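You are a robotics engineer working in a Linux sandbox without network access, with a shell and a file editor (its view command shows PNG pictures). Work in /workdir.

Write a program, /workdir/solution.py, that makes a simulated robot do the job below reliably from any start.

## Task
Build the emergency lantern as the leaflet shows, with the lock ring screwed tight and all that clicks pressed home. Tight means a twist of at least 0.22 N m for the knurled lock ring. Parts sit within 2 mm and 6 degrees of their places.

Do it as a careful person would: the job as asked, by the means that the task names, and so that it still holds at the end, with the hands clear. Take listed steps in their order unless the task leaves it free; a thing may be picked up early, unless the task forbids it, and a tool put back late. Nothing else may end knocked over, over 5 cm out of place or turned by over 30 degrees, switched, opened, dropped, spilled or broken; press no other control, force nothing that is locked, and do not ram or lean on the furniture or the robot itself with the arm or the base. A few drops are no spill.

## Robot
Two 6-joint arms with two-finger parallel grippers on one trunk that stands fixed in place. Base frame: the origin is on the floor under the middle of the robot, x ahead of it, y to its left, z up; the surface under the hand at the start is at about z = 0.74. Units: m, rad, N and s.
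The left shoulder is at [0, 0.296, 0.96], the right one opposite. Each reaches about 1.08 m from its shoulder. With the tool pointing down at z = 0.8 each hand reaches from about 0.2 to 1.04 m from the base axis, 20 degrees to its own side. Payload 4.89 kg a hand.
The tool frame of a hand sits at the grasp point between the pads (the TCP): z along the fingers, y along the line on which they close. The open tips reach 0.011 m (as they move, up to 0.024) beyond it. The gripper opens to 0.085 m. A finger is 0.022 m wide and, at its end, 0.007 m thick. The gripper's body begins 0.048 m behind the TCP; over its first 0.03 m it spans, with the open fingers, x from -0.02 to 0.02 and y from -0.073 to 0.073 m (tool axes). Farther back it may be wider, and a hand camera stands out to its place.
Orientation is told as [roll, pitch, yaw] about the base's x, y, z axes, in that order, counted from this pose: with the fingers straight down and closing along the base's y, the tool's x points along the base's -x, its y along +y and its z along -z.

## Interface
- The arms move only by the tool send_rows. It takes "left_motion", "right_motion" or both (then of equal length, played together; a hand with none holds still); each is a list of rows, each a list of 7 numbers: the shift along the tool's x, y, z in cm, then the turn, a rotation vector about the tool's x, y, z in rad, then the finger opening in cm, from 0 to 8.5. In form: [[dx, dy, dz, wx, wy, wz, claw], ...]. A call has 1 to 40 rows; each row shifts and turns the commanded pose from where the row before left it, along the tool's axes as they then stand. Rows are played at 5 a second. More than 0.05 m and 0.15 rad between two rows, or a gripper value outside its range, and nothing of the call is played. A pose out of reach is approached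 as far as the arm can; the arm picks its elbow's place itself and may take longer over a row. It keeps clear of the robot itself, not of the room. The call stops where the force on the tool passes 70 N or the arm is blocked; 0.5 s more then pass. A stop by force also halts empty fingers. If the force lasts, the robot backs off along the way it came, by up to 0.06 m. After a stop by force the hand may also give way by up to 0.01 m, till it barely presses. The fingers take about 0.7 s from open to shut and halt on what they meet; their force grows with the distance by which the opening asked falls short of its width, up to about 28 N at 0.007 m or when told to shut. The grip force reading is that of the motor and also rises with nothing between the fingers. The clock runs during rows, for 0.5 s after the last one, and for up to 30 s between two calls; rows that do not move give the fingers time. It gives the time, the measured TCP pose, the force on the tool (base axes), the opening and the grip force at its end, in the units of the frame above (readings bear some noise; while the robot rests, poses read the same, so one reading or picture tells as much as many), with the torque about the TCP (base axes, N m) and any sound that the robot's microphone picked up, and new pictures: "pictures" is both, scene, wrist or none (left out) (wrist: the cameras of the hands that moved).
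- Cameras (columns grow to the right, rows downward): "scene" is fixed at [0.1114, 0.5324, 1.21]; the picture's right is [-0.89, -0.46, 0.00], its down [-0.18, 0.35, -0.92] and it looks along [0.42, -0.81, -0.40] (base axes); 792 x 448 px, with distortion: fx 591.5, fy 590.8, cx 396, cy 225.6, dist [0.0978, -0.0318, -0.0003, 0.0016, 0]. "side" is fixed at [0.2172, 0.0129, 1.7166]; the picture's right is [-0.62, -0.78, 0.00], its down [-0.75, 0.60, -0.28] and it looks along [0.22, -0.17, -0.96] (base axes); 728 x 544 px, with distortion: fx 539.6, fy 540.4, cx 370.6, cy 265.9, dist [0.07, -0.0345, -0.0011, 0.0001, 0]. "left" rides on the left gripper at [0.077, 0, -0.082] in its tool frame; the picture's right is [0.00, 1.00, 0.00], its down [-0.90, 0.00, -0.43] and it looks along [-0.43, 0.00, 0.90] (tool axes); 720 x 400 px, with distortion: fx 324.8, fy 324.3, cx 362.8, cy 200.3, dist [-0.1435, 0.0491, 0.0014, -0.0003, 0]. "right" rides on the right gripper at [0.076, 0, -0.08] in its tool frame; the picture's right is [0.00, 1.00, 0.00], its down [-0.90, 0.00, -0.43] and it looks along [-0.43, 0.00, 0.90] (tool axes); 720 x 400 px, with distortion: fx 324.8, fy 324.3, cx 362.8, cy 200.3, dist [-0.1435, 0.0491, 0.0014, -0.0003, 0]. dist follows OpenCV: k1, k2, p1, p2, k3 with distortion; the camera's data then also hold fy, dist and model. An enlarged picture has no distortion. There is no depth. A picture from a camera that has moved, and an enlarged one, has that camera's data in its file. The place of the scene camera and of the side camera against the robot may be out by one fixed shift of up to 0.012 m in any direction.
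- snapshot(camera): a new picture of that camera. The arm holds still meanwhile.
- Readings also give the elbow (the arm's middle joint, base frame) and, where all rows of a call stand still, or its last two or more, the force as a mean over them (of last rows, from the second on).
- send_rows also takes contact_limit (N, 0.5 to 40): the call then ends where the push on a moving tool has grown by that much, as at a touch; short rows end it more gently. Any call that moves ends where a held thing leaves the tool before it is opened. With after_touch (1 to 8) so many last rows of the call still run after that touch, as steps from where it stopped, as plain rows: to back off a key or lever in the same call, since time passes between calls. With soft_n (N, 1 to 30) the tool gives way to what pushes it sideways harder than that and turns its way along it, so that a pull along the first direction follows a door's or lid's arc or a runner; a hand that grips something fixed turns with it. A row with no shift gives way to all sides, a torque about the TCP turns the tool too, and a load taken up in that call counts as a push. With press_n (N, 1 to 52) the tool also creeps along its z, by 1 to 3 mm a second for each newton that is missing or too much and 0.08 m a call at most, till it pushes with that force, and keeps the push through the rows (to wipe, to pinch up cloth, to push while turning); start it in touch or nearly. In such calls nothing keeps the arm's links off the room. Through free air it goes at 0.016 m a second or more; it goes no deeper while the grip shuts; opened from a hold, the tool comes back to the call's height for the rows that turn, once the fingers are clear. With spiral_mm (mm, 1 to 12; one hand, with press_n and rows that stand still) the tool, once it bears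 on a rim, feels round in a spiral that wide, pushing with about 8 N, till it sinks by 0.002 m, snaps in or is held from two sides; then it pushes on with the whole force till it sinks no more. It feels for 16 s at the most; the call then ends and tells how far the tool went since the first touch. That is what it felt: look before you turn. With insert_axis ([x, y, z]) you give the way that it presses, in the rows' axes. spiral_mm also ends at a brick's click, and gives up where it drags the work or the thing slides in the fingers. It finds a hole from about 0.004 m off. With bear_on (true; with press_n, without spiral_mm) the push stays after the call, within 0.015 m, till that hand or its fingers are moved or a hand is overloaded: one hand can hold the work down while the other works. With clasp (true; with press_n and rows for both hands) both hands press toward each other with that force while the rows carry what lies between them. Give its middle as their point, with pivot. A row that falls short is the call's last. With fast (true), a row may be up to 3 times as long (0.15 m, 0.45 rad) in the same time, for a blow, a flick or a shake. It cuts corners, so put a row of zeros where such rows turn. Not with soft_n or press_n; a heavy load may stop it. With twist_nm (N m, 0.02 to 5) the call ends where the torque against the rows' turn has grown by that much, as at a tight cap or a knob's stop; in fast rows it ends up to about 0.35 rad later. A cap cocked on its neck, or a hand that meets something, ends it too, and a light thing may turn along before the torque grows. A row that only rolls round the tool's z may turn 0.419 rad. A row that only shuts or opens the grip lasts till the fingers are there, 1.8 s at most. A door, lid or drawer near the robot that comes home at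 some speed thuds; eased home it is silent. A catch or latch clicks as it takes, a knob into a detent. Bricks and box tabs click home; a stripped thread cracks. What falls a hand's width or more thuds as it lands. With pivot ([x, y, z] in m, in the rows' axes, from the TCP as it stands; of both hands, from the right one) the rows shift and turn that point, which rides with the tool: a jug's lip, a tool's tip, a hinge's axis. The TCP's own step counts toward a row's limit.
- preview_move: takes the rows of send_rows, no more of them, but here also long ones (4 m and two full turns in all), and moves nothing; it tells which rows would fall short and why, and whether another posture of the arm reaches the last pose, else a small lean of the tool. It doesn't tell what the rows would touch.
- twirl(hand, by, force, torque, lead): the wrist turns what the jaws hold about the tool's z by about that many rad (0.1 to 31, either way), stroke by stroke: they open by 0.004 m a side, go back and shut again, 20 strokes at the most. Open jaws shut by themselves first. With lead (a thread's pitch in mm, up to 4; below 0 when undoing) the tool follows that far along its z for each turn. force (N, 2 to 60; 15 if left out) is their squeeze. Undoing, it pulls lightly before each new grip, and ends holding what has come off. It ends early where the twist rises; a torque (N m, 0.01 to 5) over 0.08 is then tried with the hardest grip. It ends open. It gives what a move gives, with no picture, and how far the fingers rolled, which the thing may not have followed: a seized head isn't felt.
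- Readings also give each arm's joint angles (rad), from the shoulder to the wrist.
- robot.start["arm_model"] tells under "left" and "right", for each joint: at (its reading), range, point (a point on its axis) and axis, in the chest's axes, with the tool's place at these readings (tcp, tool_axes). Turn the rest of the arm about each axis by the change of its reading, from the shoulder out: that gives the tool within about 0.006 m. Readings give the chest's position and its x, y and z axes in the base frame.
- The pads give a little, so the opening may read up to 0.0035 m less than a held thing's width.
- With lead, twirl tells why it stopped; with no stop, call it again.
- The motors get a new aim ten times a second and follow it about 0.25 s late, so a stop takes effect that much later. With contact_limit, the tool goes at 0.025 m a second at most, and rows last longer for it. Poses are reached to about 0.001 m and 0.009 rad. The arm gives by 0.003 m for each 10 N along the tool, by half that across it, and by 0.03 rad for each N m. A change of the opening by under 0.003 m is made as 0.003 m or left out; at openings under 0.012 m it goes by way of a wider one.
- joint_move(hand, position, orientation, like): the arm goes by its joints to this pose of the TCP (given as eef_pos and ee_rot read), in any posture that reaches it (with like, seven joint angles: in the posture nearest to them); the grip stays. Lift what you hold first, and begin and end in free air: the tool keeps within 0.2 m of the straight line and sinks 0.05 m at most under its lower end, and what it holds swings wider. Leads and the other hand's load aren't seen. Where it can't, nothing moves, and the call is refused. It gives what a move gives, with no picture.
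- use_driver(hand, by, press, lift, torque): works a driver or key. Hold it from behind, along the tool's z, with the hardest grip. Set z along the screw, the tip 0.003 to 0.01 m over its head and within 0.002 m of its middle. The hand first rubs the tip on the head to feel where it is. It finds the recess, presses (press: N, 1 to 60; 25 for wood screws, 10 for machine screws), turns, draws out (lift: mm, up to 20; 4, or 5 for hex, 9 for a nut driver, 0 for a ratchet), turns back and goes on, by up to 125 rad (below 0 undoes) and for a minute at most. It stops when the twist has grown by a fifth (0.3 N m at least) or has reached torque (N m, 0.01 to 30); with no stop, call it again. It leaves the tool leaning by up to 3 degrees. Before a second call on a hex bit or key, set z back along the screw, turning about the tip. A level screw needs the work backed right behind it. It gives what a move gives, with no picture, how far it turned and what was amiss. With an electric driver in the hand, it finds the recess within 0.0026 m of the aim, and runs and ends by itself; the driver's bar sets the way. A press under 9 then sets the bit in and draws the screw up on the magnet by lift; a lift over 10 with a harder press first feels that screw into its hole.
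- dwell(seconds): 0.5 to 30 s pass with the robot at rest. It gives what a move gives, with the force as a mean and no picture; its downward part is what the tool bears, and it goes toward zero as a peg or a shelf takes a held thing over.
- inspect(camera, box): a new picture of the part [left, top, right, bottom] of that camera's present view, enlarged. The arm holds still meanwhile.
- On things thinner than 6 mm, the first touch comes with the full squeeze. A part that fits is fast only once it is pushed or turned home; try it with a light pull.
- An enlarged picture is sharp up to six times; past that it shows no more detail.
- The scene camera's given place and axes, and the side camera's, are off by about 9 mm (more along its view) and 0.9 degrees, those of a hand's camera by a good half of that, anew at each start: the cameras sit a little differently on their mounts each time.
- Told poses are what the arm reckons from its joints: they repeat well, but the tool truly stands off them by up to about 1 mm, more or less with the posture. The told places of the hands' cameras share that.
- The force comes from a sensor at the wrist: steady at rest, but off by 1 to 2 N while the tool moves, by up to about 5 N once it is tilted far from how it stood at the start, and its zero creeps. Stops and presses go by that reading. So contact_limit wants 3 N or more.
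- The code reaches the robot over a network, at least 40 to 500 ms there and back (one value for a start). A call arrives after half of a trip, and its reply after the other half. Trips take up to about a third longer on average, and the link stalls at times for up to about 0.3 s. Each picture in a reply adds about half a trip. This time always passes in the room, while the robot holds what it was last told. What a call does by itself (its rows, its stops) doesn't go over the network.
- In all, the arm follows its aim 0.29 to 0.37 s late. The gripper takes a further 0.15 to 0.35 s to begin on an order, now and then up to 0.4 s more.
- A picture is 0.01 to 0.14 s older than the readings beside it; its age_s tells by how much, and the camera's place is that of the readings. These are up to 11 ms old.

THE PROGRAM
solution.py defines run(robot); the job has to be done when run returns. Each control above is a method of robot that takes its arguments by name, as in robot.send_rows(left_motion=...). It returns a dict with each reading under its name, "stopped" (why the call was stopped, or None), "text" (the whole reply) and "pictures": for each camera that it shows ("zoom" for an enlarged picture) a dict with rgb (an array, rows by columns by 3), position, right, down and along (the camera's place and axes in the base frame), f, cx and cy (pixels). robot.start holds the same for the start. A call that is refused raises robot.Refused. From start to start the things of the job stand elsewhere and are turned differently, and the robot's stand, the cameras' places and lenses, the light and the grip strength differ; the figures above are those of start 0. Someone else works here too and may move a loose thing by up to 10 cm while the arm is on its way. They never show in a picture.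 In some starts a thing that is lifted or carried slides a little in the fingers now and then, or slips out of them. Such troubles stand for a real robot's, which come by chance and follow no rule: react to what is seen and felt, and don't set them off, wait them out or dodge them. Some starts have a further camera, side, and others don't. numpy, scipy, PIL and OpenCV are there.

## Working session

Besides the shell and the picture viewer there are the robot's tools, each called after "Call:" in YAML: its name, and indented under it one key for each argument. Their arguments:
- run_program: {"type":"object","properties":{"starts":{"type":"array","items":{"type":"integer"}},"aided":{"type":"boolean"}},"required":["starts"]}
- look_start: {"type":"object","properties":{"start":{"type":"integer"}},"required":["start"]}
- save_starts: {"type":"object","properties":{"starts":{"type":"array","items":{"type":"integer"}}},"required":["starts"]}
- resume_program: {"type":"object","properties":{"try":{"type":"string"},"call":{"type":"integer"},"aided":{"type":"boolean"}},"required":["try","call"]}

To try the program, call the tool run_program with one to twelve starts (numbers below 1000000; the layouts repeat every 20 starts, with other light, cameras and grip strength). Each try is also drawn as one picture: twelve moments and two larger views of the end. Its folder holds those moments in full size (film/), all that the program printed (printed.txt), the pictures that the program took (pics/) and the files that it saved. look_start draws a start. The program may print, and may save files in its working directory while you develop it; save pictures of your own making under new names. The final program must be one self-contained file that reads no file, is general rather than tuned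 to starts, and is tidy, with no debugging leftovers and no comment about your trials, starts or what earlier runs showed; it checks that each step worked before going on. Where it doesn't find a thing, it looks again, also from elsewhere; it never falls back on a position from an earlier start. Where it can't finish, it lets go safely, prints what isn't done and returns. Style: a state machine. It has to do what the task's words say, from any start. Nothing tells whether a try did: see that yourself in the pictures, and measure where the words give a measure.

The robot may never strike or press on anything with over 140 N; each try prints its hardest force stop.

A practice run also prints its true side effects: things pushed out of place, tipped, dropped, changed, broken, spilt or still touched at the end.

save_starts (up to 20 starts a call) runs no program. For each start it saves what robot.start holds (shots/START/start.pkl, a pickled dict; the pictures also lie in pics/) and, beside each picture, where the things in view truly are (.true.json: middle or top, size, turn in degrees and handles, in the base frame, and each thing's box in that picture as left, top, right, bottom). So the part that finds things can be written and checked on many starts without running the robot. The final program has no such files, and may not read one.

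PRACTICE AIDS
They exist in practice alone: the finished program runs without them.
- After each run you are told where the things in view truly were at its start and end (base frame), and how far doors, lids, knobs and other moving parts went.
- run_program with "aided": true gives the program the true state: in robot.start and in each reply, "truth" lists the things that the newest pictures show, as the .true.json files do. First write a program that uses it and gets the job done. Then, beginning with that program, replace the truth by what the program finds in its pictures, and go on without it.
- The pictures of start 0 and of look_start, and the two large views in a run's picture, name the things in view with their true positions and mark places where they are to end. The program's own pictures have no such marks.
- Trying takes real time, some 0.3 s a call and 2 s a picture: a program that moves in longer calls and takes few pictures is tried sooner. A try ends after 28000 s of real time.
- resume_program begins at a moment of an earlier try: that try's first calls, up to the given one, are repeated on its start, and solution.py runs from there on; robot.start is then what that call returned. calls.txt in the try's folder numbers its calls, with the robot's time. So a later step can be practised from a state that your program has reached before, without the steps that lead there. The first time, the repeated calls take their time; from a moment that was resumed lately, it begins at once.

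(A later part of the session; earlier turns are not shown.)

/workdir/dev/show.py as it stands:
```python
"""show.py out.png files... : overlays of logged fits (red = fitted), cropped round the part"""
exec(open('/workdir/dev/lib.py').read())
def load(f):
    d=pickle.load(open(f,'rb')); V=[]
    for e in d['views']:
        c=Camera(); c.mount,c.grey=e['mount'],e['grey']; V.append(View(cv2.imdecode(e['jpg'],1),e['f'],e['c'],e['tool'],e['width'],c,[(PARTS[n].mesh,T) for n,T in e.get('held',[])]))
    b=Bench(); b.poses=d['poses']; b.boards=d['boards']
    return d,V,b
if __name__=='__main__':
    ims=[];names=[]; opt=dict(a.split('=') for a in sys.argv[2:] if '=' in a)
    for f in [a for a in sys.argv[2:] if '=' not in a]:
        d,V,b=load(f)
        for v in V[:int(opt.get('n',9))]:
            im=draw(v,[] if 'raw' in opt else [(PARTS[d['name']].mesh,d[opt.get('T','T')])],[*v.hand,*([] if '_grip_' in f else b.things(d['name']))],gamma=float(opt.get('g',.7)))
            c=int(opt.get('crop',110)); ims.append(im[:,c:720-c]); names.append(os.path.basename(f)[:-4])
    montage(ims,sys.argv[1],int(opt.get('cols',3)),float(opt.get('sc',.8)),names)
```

```bash
cd /workdir; awk -F'[][]' '$2>=288 && $2<=392' runs/026_start31/log.txt | cut -c1-200 | head -90; ls runs/026_start31 | grep jack | head -40
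```

```text
[290] refit shell 0.73 moved [0.4 0 0.2 0 0 0.2] terr [0 0 0] tilt 0/0 yaw -0/0.0
[290] outline 0.74
[290] seated rocker 0.75 moved [0.3 -0.2 0.5 0.1 -0.1 0] terr [0 0 1] tilt 0/0 yaw -0/0.0
[290] outline 0.88
[290] free rocker 0.90 moved [0.3 -0.2 0.5 0.1 -0.1 0] terr [0 0 1] tilt 0/0 yaw -0/0.0
[290] == locate jack clock 667 real 847 cpu 69 rss 347
[296] locate jack 0.59  terr [0 0 0] tilt 95/95 yaw 126/126.0
[296] == pick jack clock 684 real 867 cpu 73 rss 348
[296] plan right shift cost 1.0 w 44 gap 4/7 tilt 0/0 grip [-2.3 17.2 14.4]
[298] refit jack 0.65 moved [0.3 0.2 0 0 0 0] terr [0 0 0] tilt 95/95 yaw 126/126.0
[298] outline 0.89
[300] reach off [-0.3 0.3 0.1] [0.2 0 0.1] F [0 0 -0] w 52.0 
[301] closed off [-0.1 0.4 0.5] [-0.2 -0.1 0.1] F [0 0 2] w 44.0 
[302] taken jack 0.00  terr [1 0 1] tilt 95/96 yaw 126/126.0
[305] imprint 0.83 0.83 0.0px [0. 0. 0.] 0.0
[305] held jack 0.00  terr [0 0 1] tilt 95/96 yaw 126/126.0
[305] == set_down jack clock 704 real 891 cpu 77 rss 348
[307] imprint 0.71 0.71 0.0px [0. 0. 0.] 0.0
[307] held jack 0.00  terr [0 0 1] tilt 95/96 yaw -5/-5.0
[309] down off [0.3 -0.1 0.8] [0 0.1 0.1] F [0 0 0] w 44.0 TOUCH
[311] == find jack clock 722 real 913 cpu 78 rss 348
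[320] find jack 0.67  terr [0 0 0] tilt 91/90 yaw 174/-6.0
[320] == locate jack clock 733 real 931 cpu 82 rss 348
[327] locate jack 0.66  terr [0 0 0] tilt 90/90 yaw 174/-6.0
[327] == pick jack clock 759 real 962 cpu 86 rss 348
[327] plan left regrip cost 6.1 w 31 gap 7/7 tilt 30/60 grip [-0.  20.8 28. ]
[329] refit jack 0.48 moved [0 0.3 0 0 0 0.1] terr [1 1 0] tilt 90/90 yaw 174/-6.0
[329] outline 0.95
[331] reach off [0.1 0 0.1] [-0.1 0.1 0.1] F [0 1 1] w 45.2 
[332] closed off [0.1 0 0.2] [-0.1 0.1 0.1] F [0 1 1] w 30.8 
[333] taken jack 0.00  terr [1 0 1] tilt 90/90 yaw 174/-6.0
[336] imprint 0.80 0.80 0.0px [0. 0. 0.] 0.0
[336] grip jack 0.61 moved [-0.1 0 0 0 -0.1 -0.1] terr [0 0 1] tilt 90/90 yaw 174/-6.0
[336] held jack 0.00  terr [0 0 1] tilt 90/90 yaw 174/-6.0
[336] == set_down jack clock 778 real 985 cpu 89 rss 348
[337]    >> stopped in row 30 (left hand): the held thing left the tool; the commanded pose is now the measured one
[337] PRINT set_down: the jack is not where it was
[337] == recover jack clock 787 real 995 cpu 89 rss 348
[339] == find jack clock 791 real 998 cpu 89 rss 348
[348] find jack 0.70  terr [0 0 -1] tilt 1/180 yaw -47/133.0
[348] == locate jack clock 803 real 1015 cpu 91 rss 348
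[354] locate jack 0.70  terr [0 0 1] tilt 0/180 yaw -47/133.0
[354] == pick jack clock 819 real 1035 cpu 93 rss 348
[354] plan left fit cost 0.6 w 7 gap 7/4 tilt 0/0 grip [ 0.   0.  48.5]
[356] refit jack 0.70 moved [0 0 0 0 0 0.1] terr [0 0 1] tilt 0/180 yaw -47/133.0
[356] outline 0.87
[358] reach off [-0.2 -0.5 -0.2] [0.1 0.2 -0.1] F [-1 1 1] w 20.8 
[359] closed off [-0.3 -0.5 -0.2] [0.2 -0.3 -0.1] F [-1 0 1] w 7.2 
[360] taken jack 0.00  terr [0 0 1] tilt 1/179 yaw -47/133.0
[363] imprint 0.79 0.79 0.0px [0. 0. 0.] 0.0
[363] grip jack 0.73 moved [0 0 0 -0.1 0 0] terr [0 0 1] tilt 1/179 yaw -47/133.0
[363] held jack 0.00  terr [0 0 1] tilt 1/179 yaw -47/133.0
[363] == insert jack clock 838 real 1056 cpu 95 rss 348
[363] shown [ 62 157  59 128  92 223 204  90 205  78 176 106]
[365] refit shell 0.75 moved [-0.5 0 -0.1 0 0 -0.1] terr [-1 0 0] tilt 0/0 yaw -0/0.0
[365] outline 0.83
[366] imprint 0.73 0.73 0.0px [0. 0. 0.] 0.0
[366] held jack 0.00  terr [0 0 1] tilt 0/180 yaw -0/180.0
[369] imprint 0.71 0.71 0.0px [0. 0. 0.] 0.0
[369] held jack 0.00  terr [0 0 0] tilt 0/180 yaw -0/180.0
[369] aim off [0.3 -0.6 34.2] [0 -0.1 0.2] F [-0 0 1] w 7.2 
[370] push off [0 0 32.8] [0 -0.1 0.1] F [0 1 2] w 7.2 TOUCH 5
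[371] push off [0 0 32.8] [0.1 0 0.1] F [0 1 2] w 7.2 TOUCH 10
[372]    >> stopped in row 2 (left hand): it sank and bears again, or is held from two sides; the commanded pose is now the measured one
[372] spiral off [-1.5 0.2 2.8] [-0.1 -0.3 -0.3] F [-0 0 1] w 7.2 stopped in row 2 (left hand): it sank and bears again, or is held from two sides; the commanded pose is now the measured
[373] push off [0 0 2.7] [0 0 0] F [-1 0 1] w 7.2 TOUCH 10
[373] PRINT insert: the jack does not go into its seat
[373] == recover jack clock 862 real 1095 cpu 96 rss 348
[374] == insert jack clock 864 real 1099 cpu 96 rss 348
[374] shown [ 62 157  59 128  92 223 204  90 205  78 176 106]
[376] refit shell 0.73 moved [-1.2 0.3 0.2 0 0 -0.3] terr [-1 0 0] tilt 0/0 yaw -1/-1.0
[376] outline 0.86
[377] imprint 0.74 0.74 0.0px [0. 0. 0.] 0.0
[377] held jack 0.00  terr [0 0 1] tilt 0/180 yaw 0/-180.0
[380] imprint 0.75 0.75 0.0px [0. 0. 0.] 0.0
[380] held jack 0.00  terr [0 1 0] tilt 0/180 yaw -1/180.0
[380] aim off [-0.1 0.4 34.0] [0.1 0.2 0] F [0 0 0] w 7.2 
[381] push off [0 0 2.5] [0 0 0] F [-1 0 1] w 7.2 TOUCH 5
[382] push off [0 0 2.5] [0 0 0] F [-1 1 1] w 7.2 TOUCH 10
[383] spiral off [-0.7 0.5 2.1] [-0.7 -0.1 0.8] F [-2 -6 9] w 7.2 
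[384] push off [0 0 2.2] [0 0 0] F [0 -3 1] w 7.2 TOUCH 10
[386] == fasten jack clock 902 real 1170 cpu 98 rss 348
[386] == verify jack clock 902 real 1170 cpu 98 rss 348
[392] refit shell 0.75 moved [-0.9 0.3 0 0 0 1.9] terr [0 1 0] tilt 0/0 yaw 1/1.0
[392] outline 0.81
[392] seated jack 0.46 moved [-0.3 0.1 0.5 0.8 -0.3 -0.1] terr [0 0 -1] tilt 1/180 yaw 1/-179.0
[392] outline 0.61
[392] free jack 0.61 moved [-0.3 0.1 0.5 0.8 -0.3 -0.1] terr [0 0 -1] tilt 1/180 yaw 1/-179.0
[392] == locate deck clock 913 real 1186 cpu 99 rss 348
v0296_locate_jack.pkl
v0298_refit_jack.pkl
v0302_taken_jack.pkl
v0305_held_jack.pkl
v0307_held_jack.pkl
v0320_find_jack.pkl
v0327_locate_jack.pkl
v0329_refit_jack.pkl
v0333_taken_jack.pkl
v0336_grip_jack.pkl
v0348_find_jack.pkl
v0354_locate_jack.pkl
v0356_refit_jack.pkl
v0360_taken_jack.pkl
v0363_grip_jack.pkl
v0366_held_jack.pkl
v0369_held_jack.pkl
v0377_held_jack.pkl
v0380_held_jack.pkl
v0392_seated_jack.pkl
```

```bash
cd /workdir; python3 dev/show.py /tmp/a.png runs/026_start23/v0390_locate_diode.pkl runs/026_start23/v0422_locate_diode.pkl runs/026_start31/v0296_locate_jack.pkl runs/026_start31/v0327_locate_jack.pkl runs/026_start31/v0354_locate_jack.pkl raw=1 cols=3 sc=0.75; cat src/b_shapes.py
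```

```text
# ---------------------------------------------------------------- shapes
# A part's frame is that of its seat: x along the lantern toward the relay, y to the back, z up.

def chassis_shape():
    step = rect(131.8, 51.6, 6.6)
    solids = [box(138, 58, 0, 7.5, radius=9.7),
              loft((step, 7.5), (step, 11.4), (rect(128.7, 48.5, 5.1), 13)),
              socket((57.4, 25.4), (53, 21), 13, 22.9, 13.1, -26.1, 11),
              socket((34.9, 30.8), (28.8, 24.8), 13, 29.9, 25, 36.1, 7)]
    solids += [box(6.5, 8.2, 13, 31, x, -8) for x in (-51.4, -0.8)]
    return [(solid, 'dark') for solid in solids]


def battery_shape():
    return [(box(51.8, 19.7, 0, 35.8), 'blue'), (facing(box(41.6, 20, 9.85, 9.9, 0, 21)), 'label')]


def card_shape():
    solids = [(box(50, 1.6, 0, 42), 'red'), (facing(box(11.8, 9.8, 0.8, 3, -12, 30)), 'dark'),
              (facing(box(11.3, 10.8, 0.8, 5.3, 11.5, 28.5, 1.5)), 'dark')]
    return solids + [(facing(lathe((3.1, 0.8), (3.1, 5), x=x, y=16.7, n=12)), None) for x in (-7, 1)]


def blade(width, length, x, y):
    full = rect(0.8, width, 0, x, y)
    return loft((rect(0.8, width - 3, 0, x, y), -length), (full, 1.5 - length), (full, 0)), None


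def relay_shape():
    return [(box(27.8, 23.7, 0, 26), 'dark')] + [blade(6.3, 12, x, y) for x in (-7.5, 7.5) for y in (-6, 6)]


def shell_shape():
    def wall(width, depth, radius):
        outline = rect(width, depth, radius)
        slots = [(x + dx, -depth / 2) for x in (-30.15, 30.15) for dx in (-14.5, -13.21, -13.2, 13.2, 13.21, 14.5)]
        return np.vstack([outline[:18], slots, outline[18:]])
    top = np.r_[[57.8] * 18, [57.8, 56.5, 27.7, 27.7, 56.5, 57.8] * 2, [57.8] * 6]
    outer, inner = wall(138.2, 58, 9.8), wall(132.4, 52.2, 6.9)
    return [(loft((inner, 0), (outer, 0), (outer, top), (inner, top), (inner, 0), capped=False), 'green')]


def panel_shape(*rounds):
    solids = [(box(31, 1.85, 0, 32, 0, y), 'dark') for y in (-2.68, 2.68)] + [(box(25.2, 3.5, 2.2, 31.95), 'dark')]
    return solids + [(facing(lathe((r, a), (r, b), y=16, n=20)), tone) for r, a, b, tone in rounds]


def rocker_shape():
    return panel_shape((8, -8.95, -3.6, 'dark'), (10.4, 3.6, 5.3, 'dark'), (7.25, 5.3, 7.8, 'red'))


def jack_shape():
    return panel_shape((5.1, -8.8, -3.6, 'metal'), (7.7, 3.6, 5.6, 'metal'), (3.1, 5.6, 5.65, 'dark'))


def deck_shape():
    collar = lathe((25.2, 7.9), (25.2, 16.4), (24.5, 17), (23.9, 15), (18.8, 15), (17.5, 13.7), (17.5, 8))
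    solids = [(box(138, 58, 0, 7.9, radius=9.5), 'green'), (collar, 'green'),
              (socket((13.8, 34.2), (9.5, 29.9), 7.9, 27.2, 22.2, -43.35), 'dark'),
              (lathe((3, 10.3), (3, 18.4), (2, 19.4), x=42.25, n=12), None),
              (lathe((5.2, 7.9), (5.2, 10.1), x=42.25, n=6), None)]
    return solids + [(socket((13.4, 17.6), (8.6, 12.6), 7.9, 17.9, 8.1, x), 'green') for x in (-61.4, 61.4)]


def diode_shape():
    return [(lathe((17.1, 0), (17.1, 18)), 'grey'), (lathe((9.1, 18), (9.1, 22.8), (7.9, 24), n=24), 'grey'),
            (lathe((5.5, 24), (5.2, 24.6), (3, 25.3), n=16), 'yellow')]


def reflector_shape():
    return [(lathe((9.75, 0), (18.05, 0), (18.05, 18), (16.9, 18), (9.75, 7.4), (9.75, 0), capped=False), None)]


def dome_shape():
    a = np.linspace(0, np.pi / 2, 7)
    shoulder = zip(13 + 8.4 * np.cos(a), 46.4 + 7.5 * np.sin(a))
    return [(lathe((23.4, 0), (23.4, 2.5), (21.4, 2.5), *shoulder), 'white')]


def ring_shape():
    profile = (26.3, 0), (29, 0), (29, 12), (28, 13), (21.9, 13), (21.9, 11.5), (26.3, 11.5), (26.3, 0)
    return [(lathe(*profile, capped=False), 'dark')]


def fuse_shape():
    return [(box(8.6, 29.1, 0, 21.4), 'yellow')] + [blade(8.25, 12.9, 0, y) for y in (-8.15, 8.15)]


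def knob_shape():
    return [(lathe((3.1, 9), (3.1, 0), (8.85, 0), (8.85, 14.1), (8, 15), n=24), 'orange')]


def handle_shape():
    def bar(length, depth, height, radius, chamfer):
        ends = (chamfer, -length / 2), (0, chamfer - length / 2), (0, length / 2 - chamfer), (chamfer, length / 2)
        return loft(*[(rect(height - 2 * cut, depth - 2 * cut, radius - cut, -90.7), x) for cut, x in ends])[..., ::-1] * [1, 1, -1]

    legs = [box(7.6, 11.4, 0, 85.4, x, radius=0.8) for x in (-61.2, 61.2)]
    return [(solid, 'dark') for solid in legs + [bar(130.3, 11.4, 11.2, 2, 1.8), bar(67.3, 13.7, 12.5, 3, 0.3)]]


def tip_of(opening):
    """How far the finger tips stand out beyond the TCP."""
    return np.sqrt(0.0575 ** 2 - (opening / 2 - 0.0057) ** 2) - 0.0335


def pads_shape():
    """The finger pads of the wide open gripper, in the tool's frame."""
    tip, length = tip_of(0.0851) / MM, 37.6
    outline = np.vstack([rect(22, 2 * length, 4.3, 0, tip - length)[:12], [(-11, tip - length), (11, tip - length)]]) - [0.55, 0.1]
    layers = (43.05, 44.55), (44.55, 49.7), (-44.55, -43.05), (-49.7, -44.55)
    return [(facing(loft((outline, a), (outline, b))), None) for a, b in layers]


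@lru_cache(None)
def gripper_mesh(opening_mm):
    """The gripper as blocks in the tool's frame."""
    def link(a, b, half_width, half_thickness):
        along = unit(np.subtract(b, a))
        across = np.array([-along[1], along[0]]) * half_thickness
        a, b = a - 0.7 * half_thickness * along, b + 0.7 * half_thickness * along
        outline = np.array([a - across, b - across, b + across, a + across])
        return loft((outline, -half_width), (outline, half_width))[..., [2, 0, 1]]
    y, tip, share = opening_mm / 2, tip_of(opening_mm * MM) / MM, opening_mm / 85
    knuckle, heel, crank = (y + 8, tip - 42), (y + 27, tip - 49), (55 + 13 * share, -62 - 24 * share)
    finger = [box(22, 7.5, tip - 38, tip, 0, y + 3.75), box(22, 6, tip - 38, tip - 6, 0, y + 10.5),
              link(knuckle, heel, 14, 6.5), link((11, -77), knuckle, 19.5, 6), link(heel, crank, 13, 6.5)]
    body = [loft((rect(40, 84), -102), (rect(40, 84), -78), (rect(40, 42), -48)),
            lathe((39, -150), (39, -101), n=12), box(60, 34, -128, -82, 68), box(26, 36, -121, -82, -44)]
    return Mesh([(solid, None) for solid in finger + [solid * [-1, -1, 1] for solid in finger] + body])
```

View /tmp/a.png

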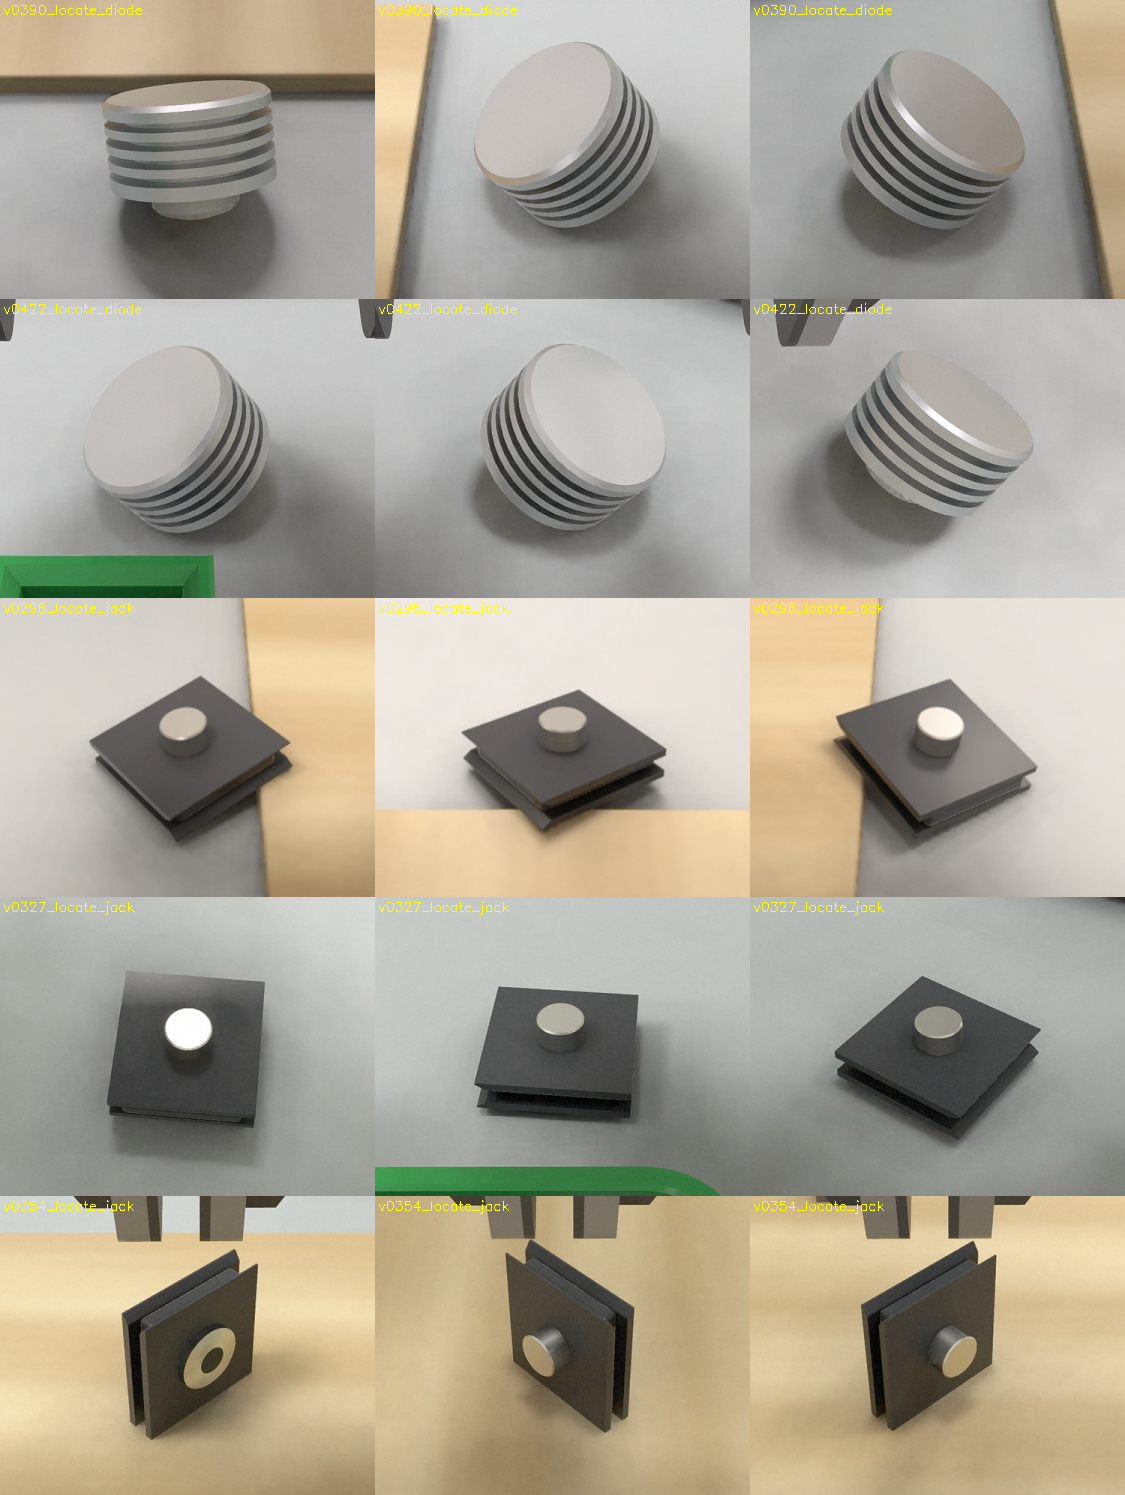

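```bash
cd /workdir; cat src/c_vision.py
```

```text
# ---------------------------------------------------------------- pictures

JOLTS = np.random.default_rng(0).normal(size=(12, 6))


def lookup(image, uv):
    """The image's values at pixel positions (..., 2)."""
    flat = np.asarray(uv, np.float32).reshape(-1, 2)
    padded = np.vstack([flat, np.zeros((256 - len(flat) % 256, 2), np.float32)]).reshape(-1, 256, 2)
    values = cv2.remap(image, padded, None, cv2.INTER_LINEAR, borderMode=cv2.BORDER_REPLICATE)
    return values.reshape(-1, *image.shape[2:])[:len(flat)].reshape(uv.shape[:-1] + image.shape[2:])


def ramp(x, start, end):
    return np.clip((x - start) / (end - start), 0, 1)


def tone_share(tone, colours):
    """How well colours (logarithmic, with the table's grey as zero) agree with a tone."""
    red, green, blue = np.moveaxis(colours, -1, 0)
    light, warm, yellowish = colours.max(-1), red - green, green - blue
    plain = ramp(abs(warm), 0.3, 0.18) * ramp(abs(yellowish), 0.5, 0.3)
    return {
        'green': lambda: ramp(warm, -0.08, -0.25) * ramp(yellowish, 0.05, 0.2),
        'blue': lambda: ramp(yellowish, -0.1, -0.22),
        'red': lambda: ramp(warm, 0.16, 0.28) * ramp(warm - yellowish, -0.12, 0.02),
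        'orange': lambda: ramp(warm, 0.2, 0.33) * ramp(yellowish - warm, -0.15, 0.02),
        'yellow': lambda: ramp(yellowish, 0.5, 0.8) * ramp(warm, 0.4, 0.28) * ramp(warm, -0.2, -0.08),
        'wood': lambda: ramp(yellowish, 0.08, 0.16) * ramp(warm, 0.03, 0.07) * ramp(warm, 0.3, 0.22) * ramp(light, -0.9, -0.6),
        'dark': lambda: ramp(light, -0.3, -0.65) * np.maximum(plain, ramp(light, -1.1, -1.4)),
        'metal': lambda: ramp(light, -0.85, -0.5) * ramp(warm, 0.3, 0.2),
        'label': lambda: ramp(light, -0.9, -0.6) * ramp(yellowish, -0.2, -0.08),
        'grey': lambda: ramp(light, -1.1, -0.7) * ramp(abs(yellowish), 0.3, 0.15) * plain,
        'white': lambda: ramp(light, -0.6, -0.3) * ramp(abs(yellowish), 0.26, 0.14) * plain,
        None: lambda: ramp(light, -1.1, -0.7) * ramp(abs(warm), 0.35, 0.25),
    }[tone]()


class View:
    """A picture of a hand camera, with the hand's pose at the time and what it held."""

    def __init__(self, rgb, f, centre, tool, width, camera, held=()):
        self.rgb, self.f, self.centre, self.tool, self.camera = rgb, f, np.array(centre), tool, camera
        self.pose = tool @ camera.mount
        self.from_room = inverse(self.pose)
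        self.hand = [(gripper_mesh(round(width / MM)), tool), *held]
        self.size = np.array(rgb.shape[1::-1])
        self.maps = {}

    @property
    def range(self):
        """How far off the table is in the middle of the picture."""
        ray = self.pose[:3, :3] @ np.r_[(self.size / 2 - self.centre) / self.f, 1]
        return (self.pose[2, 3] - TABLE) / max(-ray[2], 0.3)

    def pixels(self, points):
        return points[..., :2] / np.maximum(points[..., 2:], 1e-3) * self.f + self.centre

    def project(self, points):
        return self.pixels(apply(self.from_room, points))

    def scale(self, point):
        """Pixels a metre at that point."""
        return self.f / max(self.from_room[2, :3] @ point + self.from_room[2, 3], 0.02)

    def inside(self, uv, margin=0):
        return ((uv > margin) & (uv < self.size - 1 - margin)).all(-1)

    def shows(self, point, radius):
        return self.inside(self.project(point), -radius * self.scale(point))

    def colours(self, blur):
        if blur not in self.maps:
            smooth = cv2.GaussianBlur(self.rgb.astype(np.float32), (0, 0), blur)
            self.maps[blur] = np.log((smooth + 12) / np.float32(self.camera.grey + 12))
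        return self.maps[blur]

    def clear_of(self, things):
        """A map that is 1 where none of the things shows."""
        mask = np.ones(self.rgb.shape[:2], np.uint8)
        for corners in np.clip(self.pixels(self.faces(things)), -1e4, 1e4).round().astype(np.int32):
            cv2.fillConvexPoly(mask, corners, 0)
        mask[[0, -1]] = mask[:, [0, -1]] = 0
        return cv2.erode(mask, np.ones((7, 7), np.uint8)).astype(np.float32)

    def faces(self, things):
        """The triangles of the things that face the camera, in its frame."""
        found = [np.zeros((0, 3, 3))]
        for mesh, T in things:
            relative = self.from_room @ T
            corners = apply(relative, mesh.points)[mesh.triangles[mesh.fronts(inverse(relative)[:3, 3])[mesh.triangle_face]]]
            found.append(corners[corners[..., 2].min(1) > 0.01])
        return np.concatenate(found)

    def depths(self, uv, faces):
        """How far ahead the nearest of the faces is at each pixel position."""
        result = np.full(len(uv), np.inf)
        if not len(uv):
            return result
        uv, corners = np.float32(uv), np.float32(self.pixels(faces))
        low, high = corners.min(1), corners.max(1)
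        near = np.flatnonzero(((high > uv.min(0)) & (low < uv.max(0))).all(1))
        (u, v), (left, top), (right, bottom) = uv.T[..., None], low[near].T.copy(), high[near].T.copy()
        i, j = np.nonzero((u > left) & (u < right) & (v > top) & (v < bottom))
        spokes = corners[near[j]] - uv[i, None]
        a, b = spokes[:, [1, 2, 0]], spokes[:, [2, 0, 1]]
        shares = a[..., 0] * b[..., 1] - a[..., 1] * b[..., 0]
        area = shares.sum(1)
        within = (shares * area[:, None] >= 0).all(1) & (abs(area) > 1e-3)
        np.minimum.at(result, i[within], area[within] / (shares[within] / faces[near[j[within]], :, 2]).sum(1))
        return result

    def hidden(self, points, faces, margin=0.4 * MM):
        """Which of the points, in the camera's frame, lie behind one of the faces."""
        return self.depths(self.pixels(points), faces) < points[:, 2] - margin

    def creases(self):
        """A map of the edges in the picture: vectors at twice the edge's angle, of length up to 1 on its crest."""
        smooth = cv2.GaussianBlur(np.float32(self.rgb), (0, 0), 1.5)
        du, dv = (cv2.Sobel(smooth, -1, *order, scale=1 / 8) for order in ((1, 0), (0, 1)))
        uu, vv, uv = ((a * b).mean(2) for a, b in ((du, du), (dv, dv), (du, dv)))
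        return np.dstack([uu - vv, 2 * uv]) / (cv2.dilate(uu + vv, np.ones((5, 5), np.uint8)) + 1.5 ** 2)[..., None]


class Edges:
    """Points along those edges of a shape that a view shows."""

    def __init__(self, view, mesh, T, blockers=(), most=400):
        self.view = view
        relative = view.from_room @ T
        corners = apply(relative, mesh.points)
        fronts = mesh.fronts(inverse(relative)[:3, 3])[mesh.sides]
        drawn = (fronts[:, 0] != fronts[:, 1]) | (mesh.sharp & fronts[:, 0])
        ends = corners[mesh.edges[drawn]]
        spans = view.pixels(ends[:, 1]) - view.pixels(ends[:, 0])
        total = np.cumsum(norm(spans))
        self.spacing = max(4, total[-1] / most)
        at = np.arange(min(self.spacing, total[-1]) / 2, total[-1], self.spacing)
        k = np.searchsorted(total, at)
        points = ends[k, 1] + (ends[k, 0] - ends[k, 1]) * ((total[k] - at) / norm(spans[k]))[:, None]
        normals = unit(spans[k]) @ [[0, -1], [1, 0]]
        aside = np.column_stack([normals, 0 * at]) * points[:, 2:] / view.f
        own, others = view.faces([(mesh, T)]), view.faces(blockers)
        seen = view.inside(view.pixels(points), 4)
        for offset, faces in ((4, others), (-4, others), (0, own)):
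            seen[seen] = ~view.hidden((points + offset * aside)[seen], faces)
        ahead, behind = (view.hidden(9 * (points + offset * aside)[seen], own) for offset in (1.5, -1.5))
        self.points = apply(inverse(relative), points[seen])
        self.normals = np.where((ahead & ~behind)[:, None], -normals[seen], normals[seen])
        self.outline = ahead != behind
        self.tone = mesh.tones[0]
        self.toned = self.outline & np.array([tone == self.tone for tone in mesh.tones])[mesh.owner[mesh.sides[drawn, 0][k][seen]]]

    def spill(self, T, pixels):
        """For each point of the outline, how much the shape's tone still shows just outside it."""
        outside = self.view.project(apply(T, self.points)) + pixels * self.normals
        return self.outline * tone_share(self.tone, lookup(self.view.colours(0.7), outside))

    def match(self, T, reach):
        """For each point, how many pixels off the likeliest step in colour lies, and how clear it is."""
        step = max(1., reach / 10)
        image = self.view.colours(round(max(0.7, 0.6 * step) * 2 + 0.6) / 2 - 0.3)
        offsets = np.arange(-np.ceil(reach / step) - 2, np.ceil(reach / step) + 2.5) * step
        lines = self.view.project(apply(T, self.points))[:, None] + self.normals[:, None] * offsets[:, None]
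        along = 1.5 * step * self.normals[:, None, ::-1] * [-1, 1]
        colours = lookup(image, np.stack([lines - along, lines, lines + along])).mean(0)
        change = norm(colours[:, 2:] - colours[:, :-2])
        before, here, after = change[:, :-2], change[:, 1:-1], change[:, 2:]
        peak = (here >= before) & (here > after)
        offsets = offsets[2:-2] + step / 2 * (before - after) / np.where(peak, before - 2 * here + after - 1e-9, -np.inf)
        clarity = peak * here ** 2 / (here ** 2 + 0.12 ** 2)
        tones = tone_share(self.tone, colours)
        tones = np.where(self.toned[:, None], 0.5 + 0.5 * tones[:, :-4] - 0.3 * tones[:, 4:], 1)
        best = np.argmax(tones * clarity * np.sqrt(np.minimum(here, 1)) * np.exp(-0.5 * (offsets / (0.6 * reach)) ** 2), 1)
        return offsets[np.arange(len(best)), best], clarity[np.arange(len(best)), best]


def fit(mesh, T, views, frame, slack, reaches, blockers=lambda view: (), expected=None):
    """Moves a shape until its edges lie on those in the pictures.

    slack says how far it may be off the expected pose, along and about the axes of frame;
    reaches say how far off an edge is looked for, round by round.
    """
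    expected = T if expected is None else expected
    change, stiffness = twist(inverse(frame) @ T @ inverse(expected) @ frame), 1 / np.square(slack)
    for reach in reaches:
        sets = [edges for edges in (Edges(view, mesh, T, blockers(view)) for view in views) if len(edges.points) > 8]
        for _ in range(3):
            matrix, pull = np.diag(stiffness), -stiffness * change
            for edges in sets:
                view, points = edges.view, apply(T, edges.points)
                scale, seen = view.scale(points.mean(0)), apply(view.from_room, points)
                pixels = max(reach * scale, 2.)
                offsets, clarity = edges.match(T, pixels)
                weights = clarity * np.maximum(0, 1 - (offsets / pixels) ** 2) ** 2 * np.where(edges.outline, 1, 0.6)
                weights *= min(1, 150 / len(points)) / (0.5 * pixels) ** 2
                slope = np.column_stack([edges.normals, -(edges.normals * seen[:, :2]).sum(1) / seen[:, 2]])
                slope = (slope * view.f / seen[:, 2:]) @ view.pose[:3, :3].T @ frame[:3, :3]
                rows = np.column_stack([slope, np.cross(apply(inverse(frame), points) - change[:3], slope)])
                # Blur makes an outline look wider or narrower; that swell is left free.
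                swell = (weights * edges.outline) @ np.column_stack([rows, offsets, edges.outline])
                share = swell[:6] / (swell[7] + 1 / (0.5 + 0.05 * MM * scale) ** 2)
                matrix += rows.T @ (rows * weights[:, None]) - np.outer(share, swell[:6])
                pull += rows.T @ (weights * offsets) - share * swell[6]
            change = change + np.linalg.solve(matrix, pull)
            T = frame @ pose(change[:3], turn(change[3:])) @ inverse(frame) @ expected
    return T


def edge_support(mesh, T, views, blockers=lambda view: (), tolerance=0.6 * MM, telling=0):
    """The share of a shape's outline, and of its inner edges, that the pictures bear out, and the outline's length."""
    sums = np.zeros((2, 2))
    for view in views:
        edges = Edges(view, mesh, T, blockers(view))
        if len(edges.points):
            scale = view.scale(apply(T, mesh.middle))
            pixels = max(tolerance * scale, 1.3)
            offsets, clarity = edges.match(T, 1.5 * pixels)
            found = clarity * np.exp(-0.5 * (offsets / pixels) ** 2) - telling * edges.spill(T, 3 * pixels)
            sums += np.array([[found[chosen].sum(), chosen.sum()] for chosen in (edges.outline, ~edges.outline)]) * edges.spacing / scale
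    return *(sums[:, 0] / np.maximum(sums[:, 1], 1e-6)), sums[0, 1]


def tone_support(mesh, T, views, blockers):
    """How well the pictures show the tones that the shape should show; each tone counts."""
    points, faces = mesh.spots
    sums = {}
    for view in views:
        relative = view.from_room @ T
        seen = apply(relative, points)
        slant = (unit(inverse(relative)[:3, 3] - points) * mesh.normals[faces]).sum(1)
        shown = (slant > 0.15) & view.inside(view.pixels(seen), 2)
        shown[shown] = ~view.hidden(seen[shown], view.faces([(mesh, T), *blockers(view)]), 0.03 * MM)
        for tone in set(mesh.tones) - {None}:
            chosen = shown & np.array([tone == other for other in mesh.tones])[mesh.owner[faces]]
            shares = tone_share(tone, lookup(view.colours(0.7), view.pixels(seen[chosen])))
            sums[tone] = sums.get(tone, 0) + np.array([shares @ slant[chosen], slant[chosen].sum()])
    if not sums:
        return 0.9
    good, total = np.array(list(sums.values())).T
    return np.sqrt(total) @ (good / (total + 1e-9)) / (np.sqrt(total).sum() + 1e-9)


class Imprint:
    """The edges that a part shows to the camera of the hand that holds it, to tell later whether it has slid."""

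    def __init__(self, view, thing, blockers):
        creases = view.creases()
        strength = norm(creases)
        crest = (strength > 0.55) & (strength > 0.97 * cv2.dilate(strength, np.ones((3, 3), np.uint8)))
        uv = np.argwhere(crest & (view.clear_of([thing]) == 0))[:, ::-1]
        uv = uv[::len(uv) // 600 + 1]
        around = np.array([[0, 0], [1, 0], [-1, 0], [0, 1], [0, -1]])
        own, others = (np.min([view.depths(uv + reach * step, faces) for step in around], 0)
                       for faces, reach in ((view.faces([thing]), 2.5), (view.faces(blockers), 7)))
        kept = np.flatnonzero(own < others)
        kept = kept[::len(kept) // 200 + 1]
        rays = np.column_stack([(uv[kept] - view.centre) / view.f, np.ones(len(kept))])
        self.points, self.creases = apply(view.camera.mount, rays * own[kept, None]), unit(lookup(creases, uv[kept]))

    def follow(self, view):
        """How the part has slid along the pads and turned between them since the last look, or None if it has not."""
        if len(self.points) < 15:
            return None
        creases, middle, eye = view.creases(), self.points.mean(0), inverse(view.camera.mount)

        def best_of(shifts, angles):
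            found = []
            for angle in angles:
                turned = pose(middle, turn([0, angle, 0])) @ pose(-middle)
                uv = view.pixels(np.float32(apply(eye @ turned, self.points)) + np.float32(shifts @ eye[:3, :3].T)[:, None])
                scores = (lookup(creases, uv) * self.creases).sum(2).mean(1) - 4 * norm(shifts) - 0.2 * abs(angle)
                found.append((scores.max(), shifts[np.argmax(scores)], angle, shifted(turned, shifts[np.argmax(scores)])))
            return max(found, key=first)

        grid, steps = np.mgrid[-30:31, :1, -30:31].reshape(3, -1).T, np.arange(-10, 11)
        unmoved = best_of(grid[abs(grid).max(1) < 3] * 0.06 * MM, [0])[0]
        _, shift, angle, _ = best_of(grid * 0.35 * MM, steps * 0.03)
        score, _, _, move = best_of(shift + grid[abs(grid).max(1) < 12] * 0.12 * MM, angle + steps * 0.004)
        pixels = norm(view.pixels(apply(eye @ move, self.points)) - view.pixels(apply(eye, self.points))).mean()
        note('imprint', f'{unmoved:.2f} {score:.2f} {pixels:.1f}px {((apply(move, middle) - middle) / MM).round(1)} {np.degrees(twist(move)[4]):.1f}')
        if score < max(0.3, unmoved + 0.1) or pixels < 3:
            return None
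        self.points = apply(move, self.points)
        return move


class Camera:
    """Where a hand camera truly sits, and what the table's grey looks like to it."""

    def __init__(self):
        self.mount = pose([0.0768, 0, -0.081], turn([0, -0.4467, 0]) @ turn([0, 0, np.pi / 2]))
        self.grey = np.full(3, 160.)

    def balance(self, rgb):
        """Takes the grey from the bright, least warm part of a picture of the table."""
        colours = np.log(cv2.resize(rgb, None, fx=0.2, fy=0.2, interpolation=cv2.INTER_AREA).reshape(-1, 3) + 12.)
        colours = colours[colours.min(1) > np.percentile(colours.min(1), 45)]
        cool = colours[:, 2] - colours[:, 0]
        low, high = np.percentile(cool, [60, 95])
        self.grey = 0.9 * np.exp(np.median(colours[(cool >= low) & (cool <= high)], 0)) - 12

    def calibrate(self, views):
        """Corrects the mount with pictures of the wide open finger pads; returns how well they fit."""
        pads, tool, frame = Mesh(pads_shape()), views[0].tool, views[0].pose
        shifts = np.mgrid[-16:17, -16:17, -26:27:2].reshape(3, -1).T * MM
        scores = np.zeros((len(shifts), 4))
        for view in views:
            edges = Edges(view, pads, tool, most=300)
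            tip = edges.points[:, 2] > tip_of(WIDE_OPEN) - 3 * MM
            free = edges.outline & (tip | (abs(edges.points[:, 1]) < 44 * MM) & (edges.points[:, 2] > -20 * MM))
            points, groups = edges.points[free], np.eye(4)[(2 * tip + (edges.points[:, 1] > 0))[free]]
            uv, out = view.pixels(apply(inverse(frame) @ tool, points) + shifts[:, None]), 7 * edges.normals[free]
            light = view.colours(4).max(2)
            scores += np.clip(lookup(light, uv + out) - lookup(light, uv - out), -0.5, 0.7) @ (groups / (groups.sum(0) + 1))
        scores = scores.min(1) + scores.mean(1)
        support, found = 0, tool
        slack, reaches = np.repeat([0.01, 0.012], 3), np.array([1.6, 0.9, 0.5, 0.3]) * MM
        for depth in np.arange(-24, 25, 4) * MM:
            shift = shifts[np.argmax(np.where(abs(shifts[:, 2] - depth) < 2.1 * MM, scores, -np.inf))]
            trial = fit(pads, pose(frame[:3, :3] @ shift) @ tool, views, frame, slack, reaches, expected=tool)
            support, found = max((support, found), (edge_support(pads, trial, views, tolerance=0.25 * MM)[0], trial), key=first)
        for jolt in JOLTS:
            trial = fit(pads, found @ pose(0.5 * MM * jolt[:3], turn(0.012 * jolt[3:])), views, frame, slack, reaches[1:], expected=tool)
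            support, found = max((support, found), (edge_support(pads, trial, views, tolerance=0.25 * MM)[0], trial), key=first)
        self.mount = inverse(found) @ frame
        return support


# ---------------------------------------------------------------- finding parts

class Search:
    """Looks for one part in a set of views, among things whose places are known."""

    def __init__(self, part, views, others):
        self.part, self.views, self.others = part, views, others
        self.grid = np.clip(0.06 * part.mesh.radius, 2.4 * MM, 8 * MM)

    def blockers(self, view):
        return [thing for thing in view.hand + self.others if thing[0] is not self.part.mesh]

    @cached_property
    def layers(self):
        """For each view: its colours with the part's tone as a fourth channel, and where nothing known is in the way."""
        found = []
        for view in self.views:
            blur = float(np.clip(round(view.f / view.range * self.grid * 0.7) / 2, 1, 5))
            colours = view.colours(blur)
            found.append((view, np.dstack([colours, tone_share(self.part.tone, colours)]), view.clear_of(self.blockers(view))))
        return found

    def outline_scores(self, R, centres, layers):
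        """How well the part's outline shows with its middle at each of the centres, which lie close together."""
        good, total = np.zeros(len(centres)), np.full(len(centres), 12.)
        middle = centres.mean(0)
        for view, layer, clear in layers:
            hull = cv2.convexHull(view.project(self.part.hull @ R.T + middle).astype(np.float32))[:, 0]
            spans = np.vstack([hull[1:], hull[:1]]) - hull
            ends = np.cumsum(norm(spans))
            at = np.arange(0.5, 30, dtype=np.float32) / 30 * ends[-1]
            k = np.searchsorted(ends, at)
            along = unit(spans[k])
            shifts = np.float32(view.project(centres) - view.project(middle))
            points = (hull[k] + spans[k] - along * (ends[k] - at)[:, None]).ravel() + np.tile(shifts, 30)
            out = np.float32(along[:, ::-1] * [1, -1] * 0.7 * self.grid * view.scale(middle)).ravel()
            inner, outer, seen = (cv2.remap(image, uv.reshape(-1, 30, 2), None, cv2.INTER_NEAREST)
                                  for image, uv in ((layer, points - out), (layer, points + out), (clear, points)))
            change = cv2.transform(np.square(inner - outer), np.array([[1., 1, 1, 0]]))
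            good += (seen * change / (change + 0.04) * (0.15 + 0.85 * inner[..., 3]) * (1 - self.part.telling * outer[..., 3])).sum(1)
            total += seen.sum(1)
        return good / total

    def layers_at(self, point):
        return [entry for entry in self.layers if entry[0].shows(point, 0.5 * self.part.mesh.radius)]

    def likely_cells(self, cells):
        """Those of a grid of places where the part's tone shows in most views."""
        present = np.zeros(cells.shape[:2], np.float32)
        for height in self.part.size[2] * np.array([0.15, 0.5, 0.95]):
            sums = np.zeros((2, *present.shape))
            for view, layer, clear in self.layers:
                uv = view.project(cells + height * UP)
                sums += lookup(clear, uv) * np.array([lookup(layer, uv)[..., 3], np.ones(present.shape)])
            present = np.maximum(present, sums[0] / (sums[1] + 0.3))
        gap = int(norm(self.part.mesh.cloud()[:, :2]).min() / self.grid) + 2
        return cv2.dilate(np.uint8(present > 0.55), np.ones((2 * gap + 1, 2 * gap + 1), np.uint8)) > 0

    def guesses(self, low, high, ground, rests, count):
        """The best (score, rotation, middle) of the part lying level anywhere in an area."""
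        x, y = np.meshgrid(np.arange(low[0], high[0], self.grid), np.arange(low[1], high[1], self.grid))
        cells = np.dstack([x, y, np.full(x.shape, ground)])
        cells = cells[self.likely_cells(cells)]
        tiles = (cells[:, :2] - low[:2]) // (25 * self.grid) @ [1, 100]
        found = []
        for tile in np.unique(tiles):
            layers = self.layers_at(cells[tiles == tile].mean(0) + self.part.middle)
            for R in self.part.level_turns(rests):
                centres = cells[tiles == tile] + self.part.height_lying(R) * UP
                scores = self.outline_scores(R, centres, layers)
                found.append((scores.max(), R, centres[np.argmax(scores)]))
        kept = []
        for guess in sorted(found, key=first, reverse=True):
            near = [other for other in kept if norm(other[2] - guess[2]) < 0.6 * self.part.mesh.radius]
            if len(kept) < count and len(near) < 3 and all(np.trace(other[1].T @ guess[1]) < 2.8 for other in near):
                kept.append(guess)
        return kept

    def nudged(self, guess):
        """Improves a guess by leaning, turning and shifting it in small steps."""
        shifts = np.mgrid[-2:3, -2:3, -1:2].reshape(3, -1).T * 1.5 * MM
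        step = min(0.12, 4 * MM / self.part.mesh.radius)
        layers = self.layers_at(guess[2])
        for _ in range(4):
            _, R, middle = before = guess
            for change in np.vstack([np.zeros(3), np.eye(3), -np.eye(3)]) * step:
                scores = self.outline_scores(turn(change) @ R, middle + shifts, layers)
                guess = max(guess, (scores.max() - 0.002, turn(change) @ R, middle + shifts[np.argmax(scores)]), key=first)
            if guess is before:
                break
        return guess

    def judged(self, T):
        """(score, T): how well the pictures bear out the part at T."""
        mesh, views = self.part.mesh, self.showing(T)
        outline, inner, length = edge_support(mesh, T, views, self.blockers, telling=self.part.telling)
        lowest = apply(T, mesh.points)[:, 2].min()
        likely = ramp(length, 0, 5 * mesh.radius) * ramp(lowest, TABLE - 15 * MM, TABLE - 3 * MM)
        likely *= 1 if self.part.rest_of(T) in self.part.rests else 0.92
        return likely * (0.6 * outline + 0.4 * inner) * (0.1 + 0.9 * tone_support(mesh, T, views, self.blockers)), T

    def outline(self, T):
        return edge_support(self.part.mesh, T, self.views, self.blockers)[0]

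    def showing(self, T):
        return [view for view in self.views if view.shows(apply(T, self.part.middle), 0.6 * self.part.mesh.radius)]

    def fitted(self, T, reaches=(2.5, 1.3, 0.7), slack=np.repeat([4 * MM, 0.1], 3)):
        frame = pose(apply(T, self.part.middle))
        return self.judged(fit(self.part.mesh, T, self.showing(T), frame, slack, np.array(reaches) * MM, self.blockers))

    def turned_right(self, T, rests):
        """Tries the ways round that look alike from afar; the best comes first."""
        trials = [T @ alike for alike in self.part.lookalikes]
        return sorted((self.fitted(T) for T in trials if self.part.rest_of(T) in rests), key=first, reverse=True)

    def levelled(self, T):
        """The part lying level on the table or on a board, about where T has it."""
        middle = apply(T, self.part.middle)
        return [self.part.placed(np.r_[middle[:2], height], self.part.level(T)) for height in (TABLE, BOARD_TOP)]

    def polished(self, best, rests):
        """Fits again from poses close by, as a fit can catch on the wrong one of two parallel edges."""
        part, angle = self.part, min(0.12, 2.5 * MM / self.part.mesh.radius)
        for jolt in JOLTS[:8]:
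            T = best[1] @ pose(part.middle + MM * jolt[:3], turn(angle * jolt[3:])) @ pose(-part.middle)
            best = max(best, self.fitted(T, (1.8, 1, 0.6)), key=first)
        level = [self.fitted(T, (2, 1, 0.6), [4 * MM, 4 * MM, 2 * MM, 0.003, 0.003, 0.08]) for T in self.levelled(best[1])]
        best = max([best] + [(score + 0.025, T) for score, T in level], key=first)
        return max([best] + self.turned_right(best[1], rests), key=first)

    def within(self, low, high, rests, ground=TABLE + 4 * MM):
        """The best (score, T) in an area."""
        part = self.part
        guesses = sorted(((*self.nudged(guess), guess) for guess in self.guesses(low, high, ground, rests, 10)), key=first, reverse=True)
        best, tried = (0, None), []
        for score, R, middle, (_, level, lying) in guesses:
            leaning, flat = (pose(at, turned) @ pose(-part.middle) for at, turned in ((middle, R), (lying, level)))
            if len(tried) > 4 or score < 0.7 * best[0] or part.overlaps(flat, self.others) or any(part.alike(leaning, T) for T in tried):
                continue
            tried.append(leaning)
            score, T = max((self.fitted(T, (3, 1.5)) for T in (leaning, flat)), key=first)
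            if score > 0.45 * best[0] and not part.overlaps(T, self.others):
                best = max([best] + self.turned_right(T, rests), key=first)
        return best


def boards_in(views):
    """The poses of the two wooden parts boards, the right one first, or None."""
    step = 5 * MM
    x, y = np.mgrid[0.2:1.2:step, -0.8:0.6:step]
    cells = np.dstack([x, y, np.full(x.shape, BOARD_TOP)])
    wood = np.max([lookup(tone_share('wood', view.colours(1.5)), view.project(cells)) * view.inside(view.project(cells))
                   for view in views], 0).astype(np.float32)
    yaws, scores = np.arange(-0.5, 0.51, 0.025), []
    for yaw in yaws:
        beyond = (abs(np.moveaxis(np.mgrid[-42:43, -42:43], 0, -1) * step @ turn(yaw * UP)[:2, :2]) - BOARD.size[:2] / 2).max(-1)
        kernel = np.select([beyond < 0, beyond < 0.025], [1, -1]) / (beyond < 0).sum()
        scores.append(cv2.filter2D(wood, -1, kernel, borderType=cv2.BORDER_CONSTANT))
    scores, boards = np.array(scores), []
    while len(boards) < 2 and scores.max() > 0.4:
        k, i, j = np.unravel_index(np.argmax(scores), scores.shape)
        boards.append(pose([x[i, j], y[i, j], TABLE], turn(yaws[k] * UP)))
        scores[:, norm(cells - cells[i, j]) < 0.25] = 0
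    return sorted(boards, key=lambda T: T[1, 3]) if len(boards) == 2 else None
```

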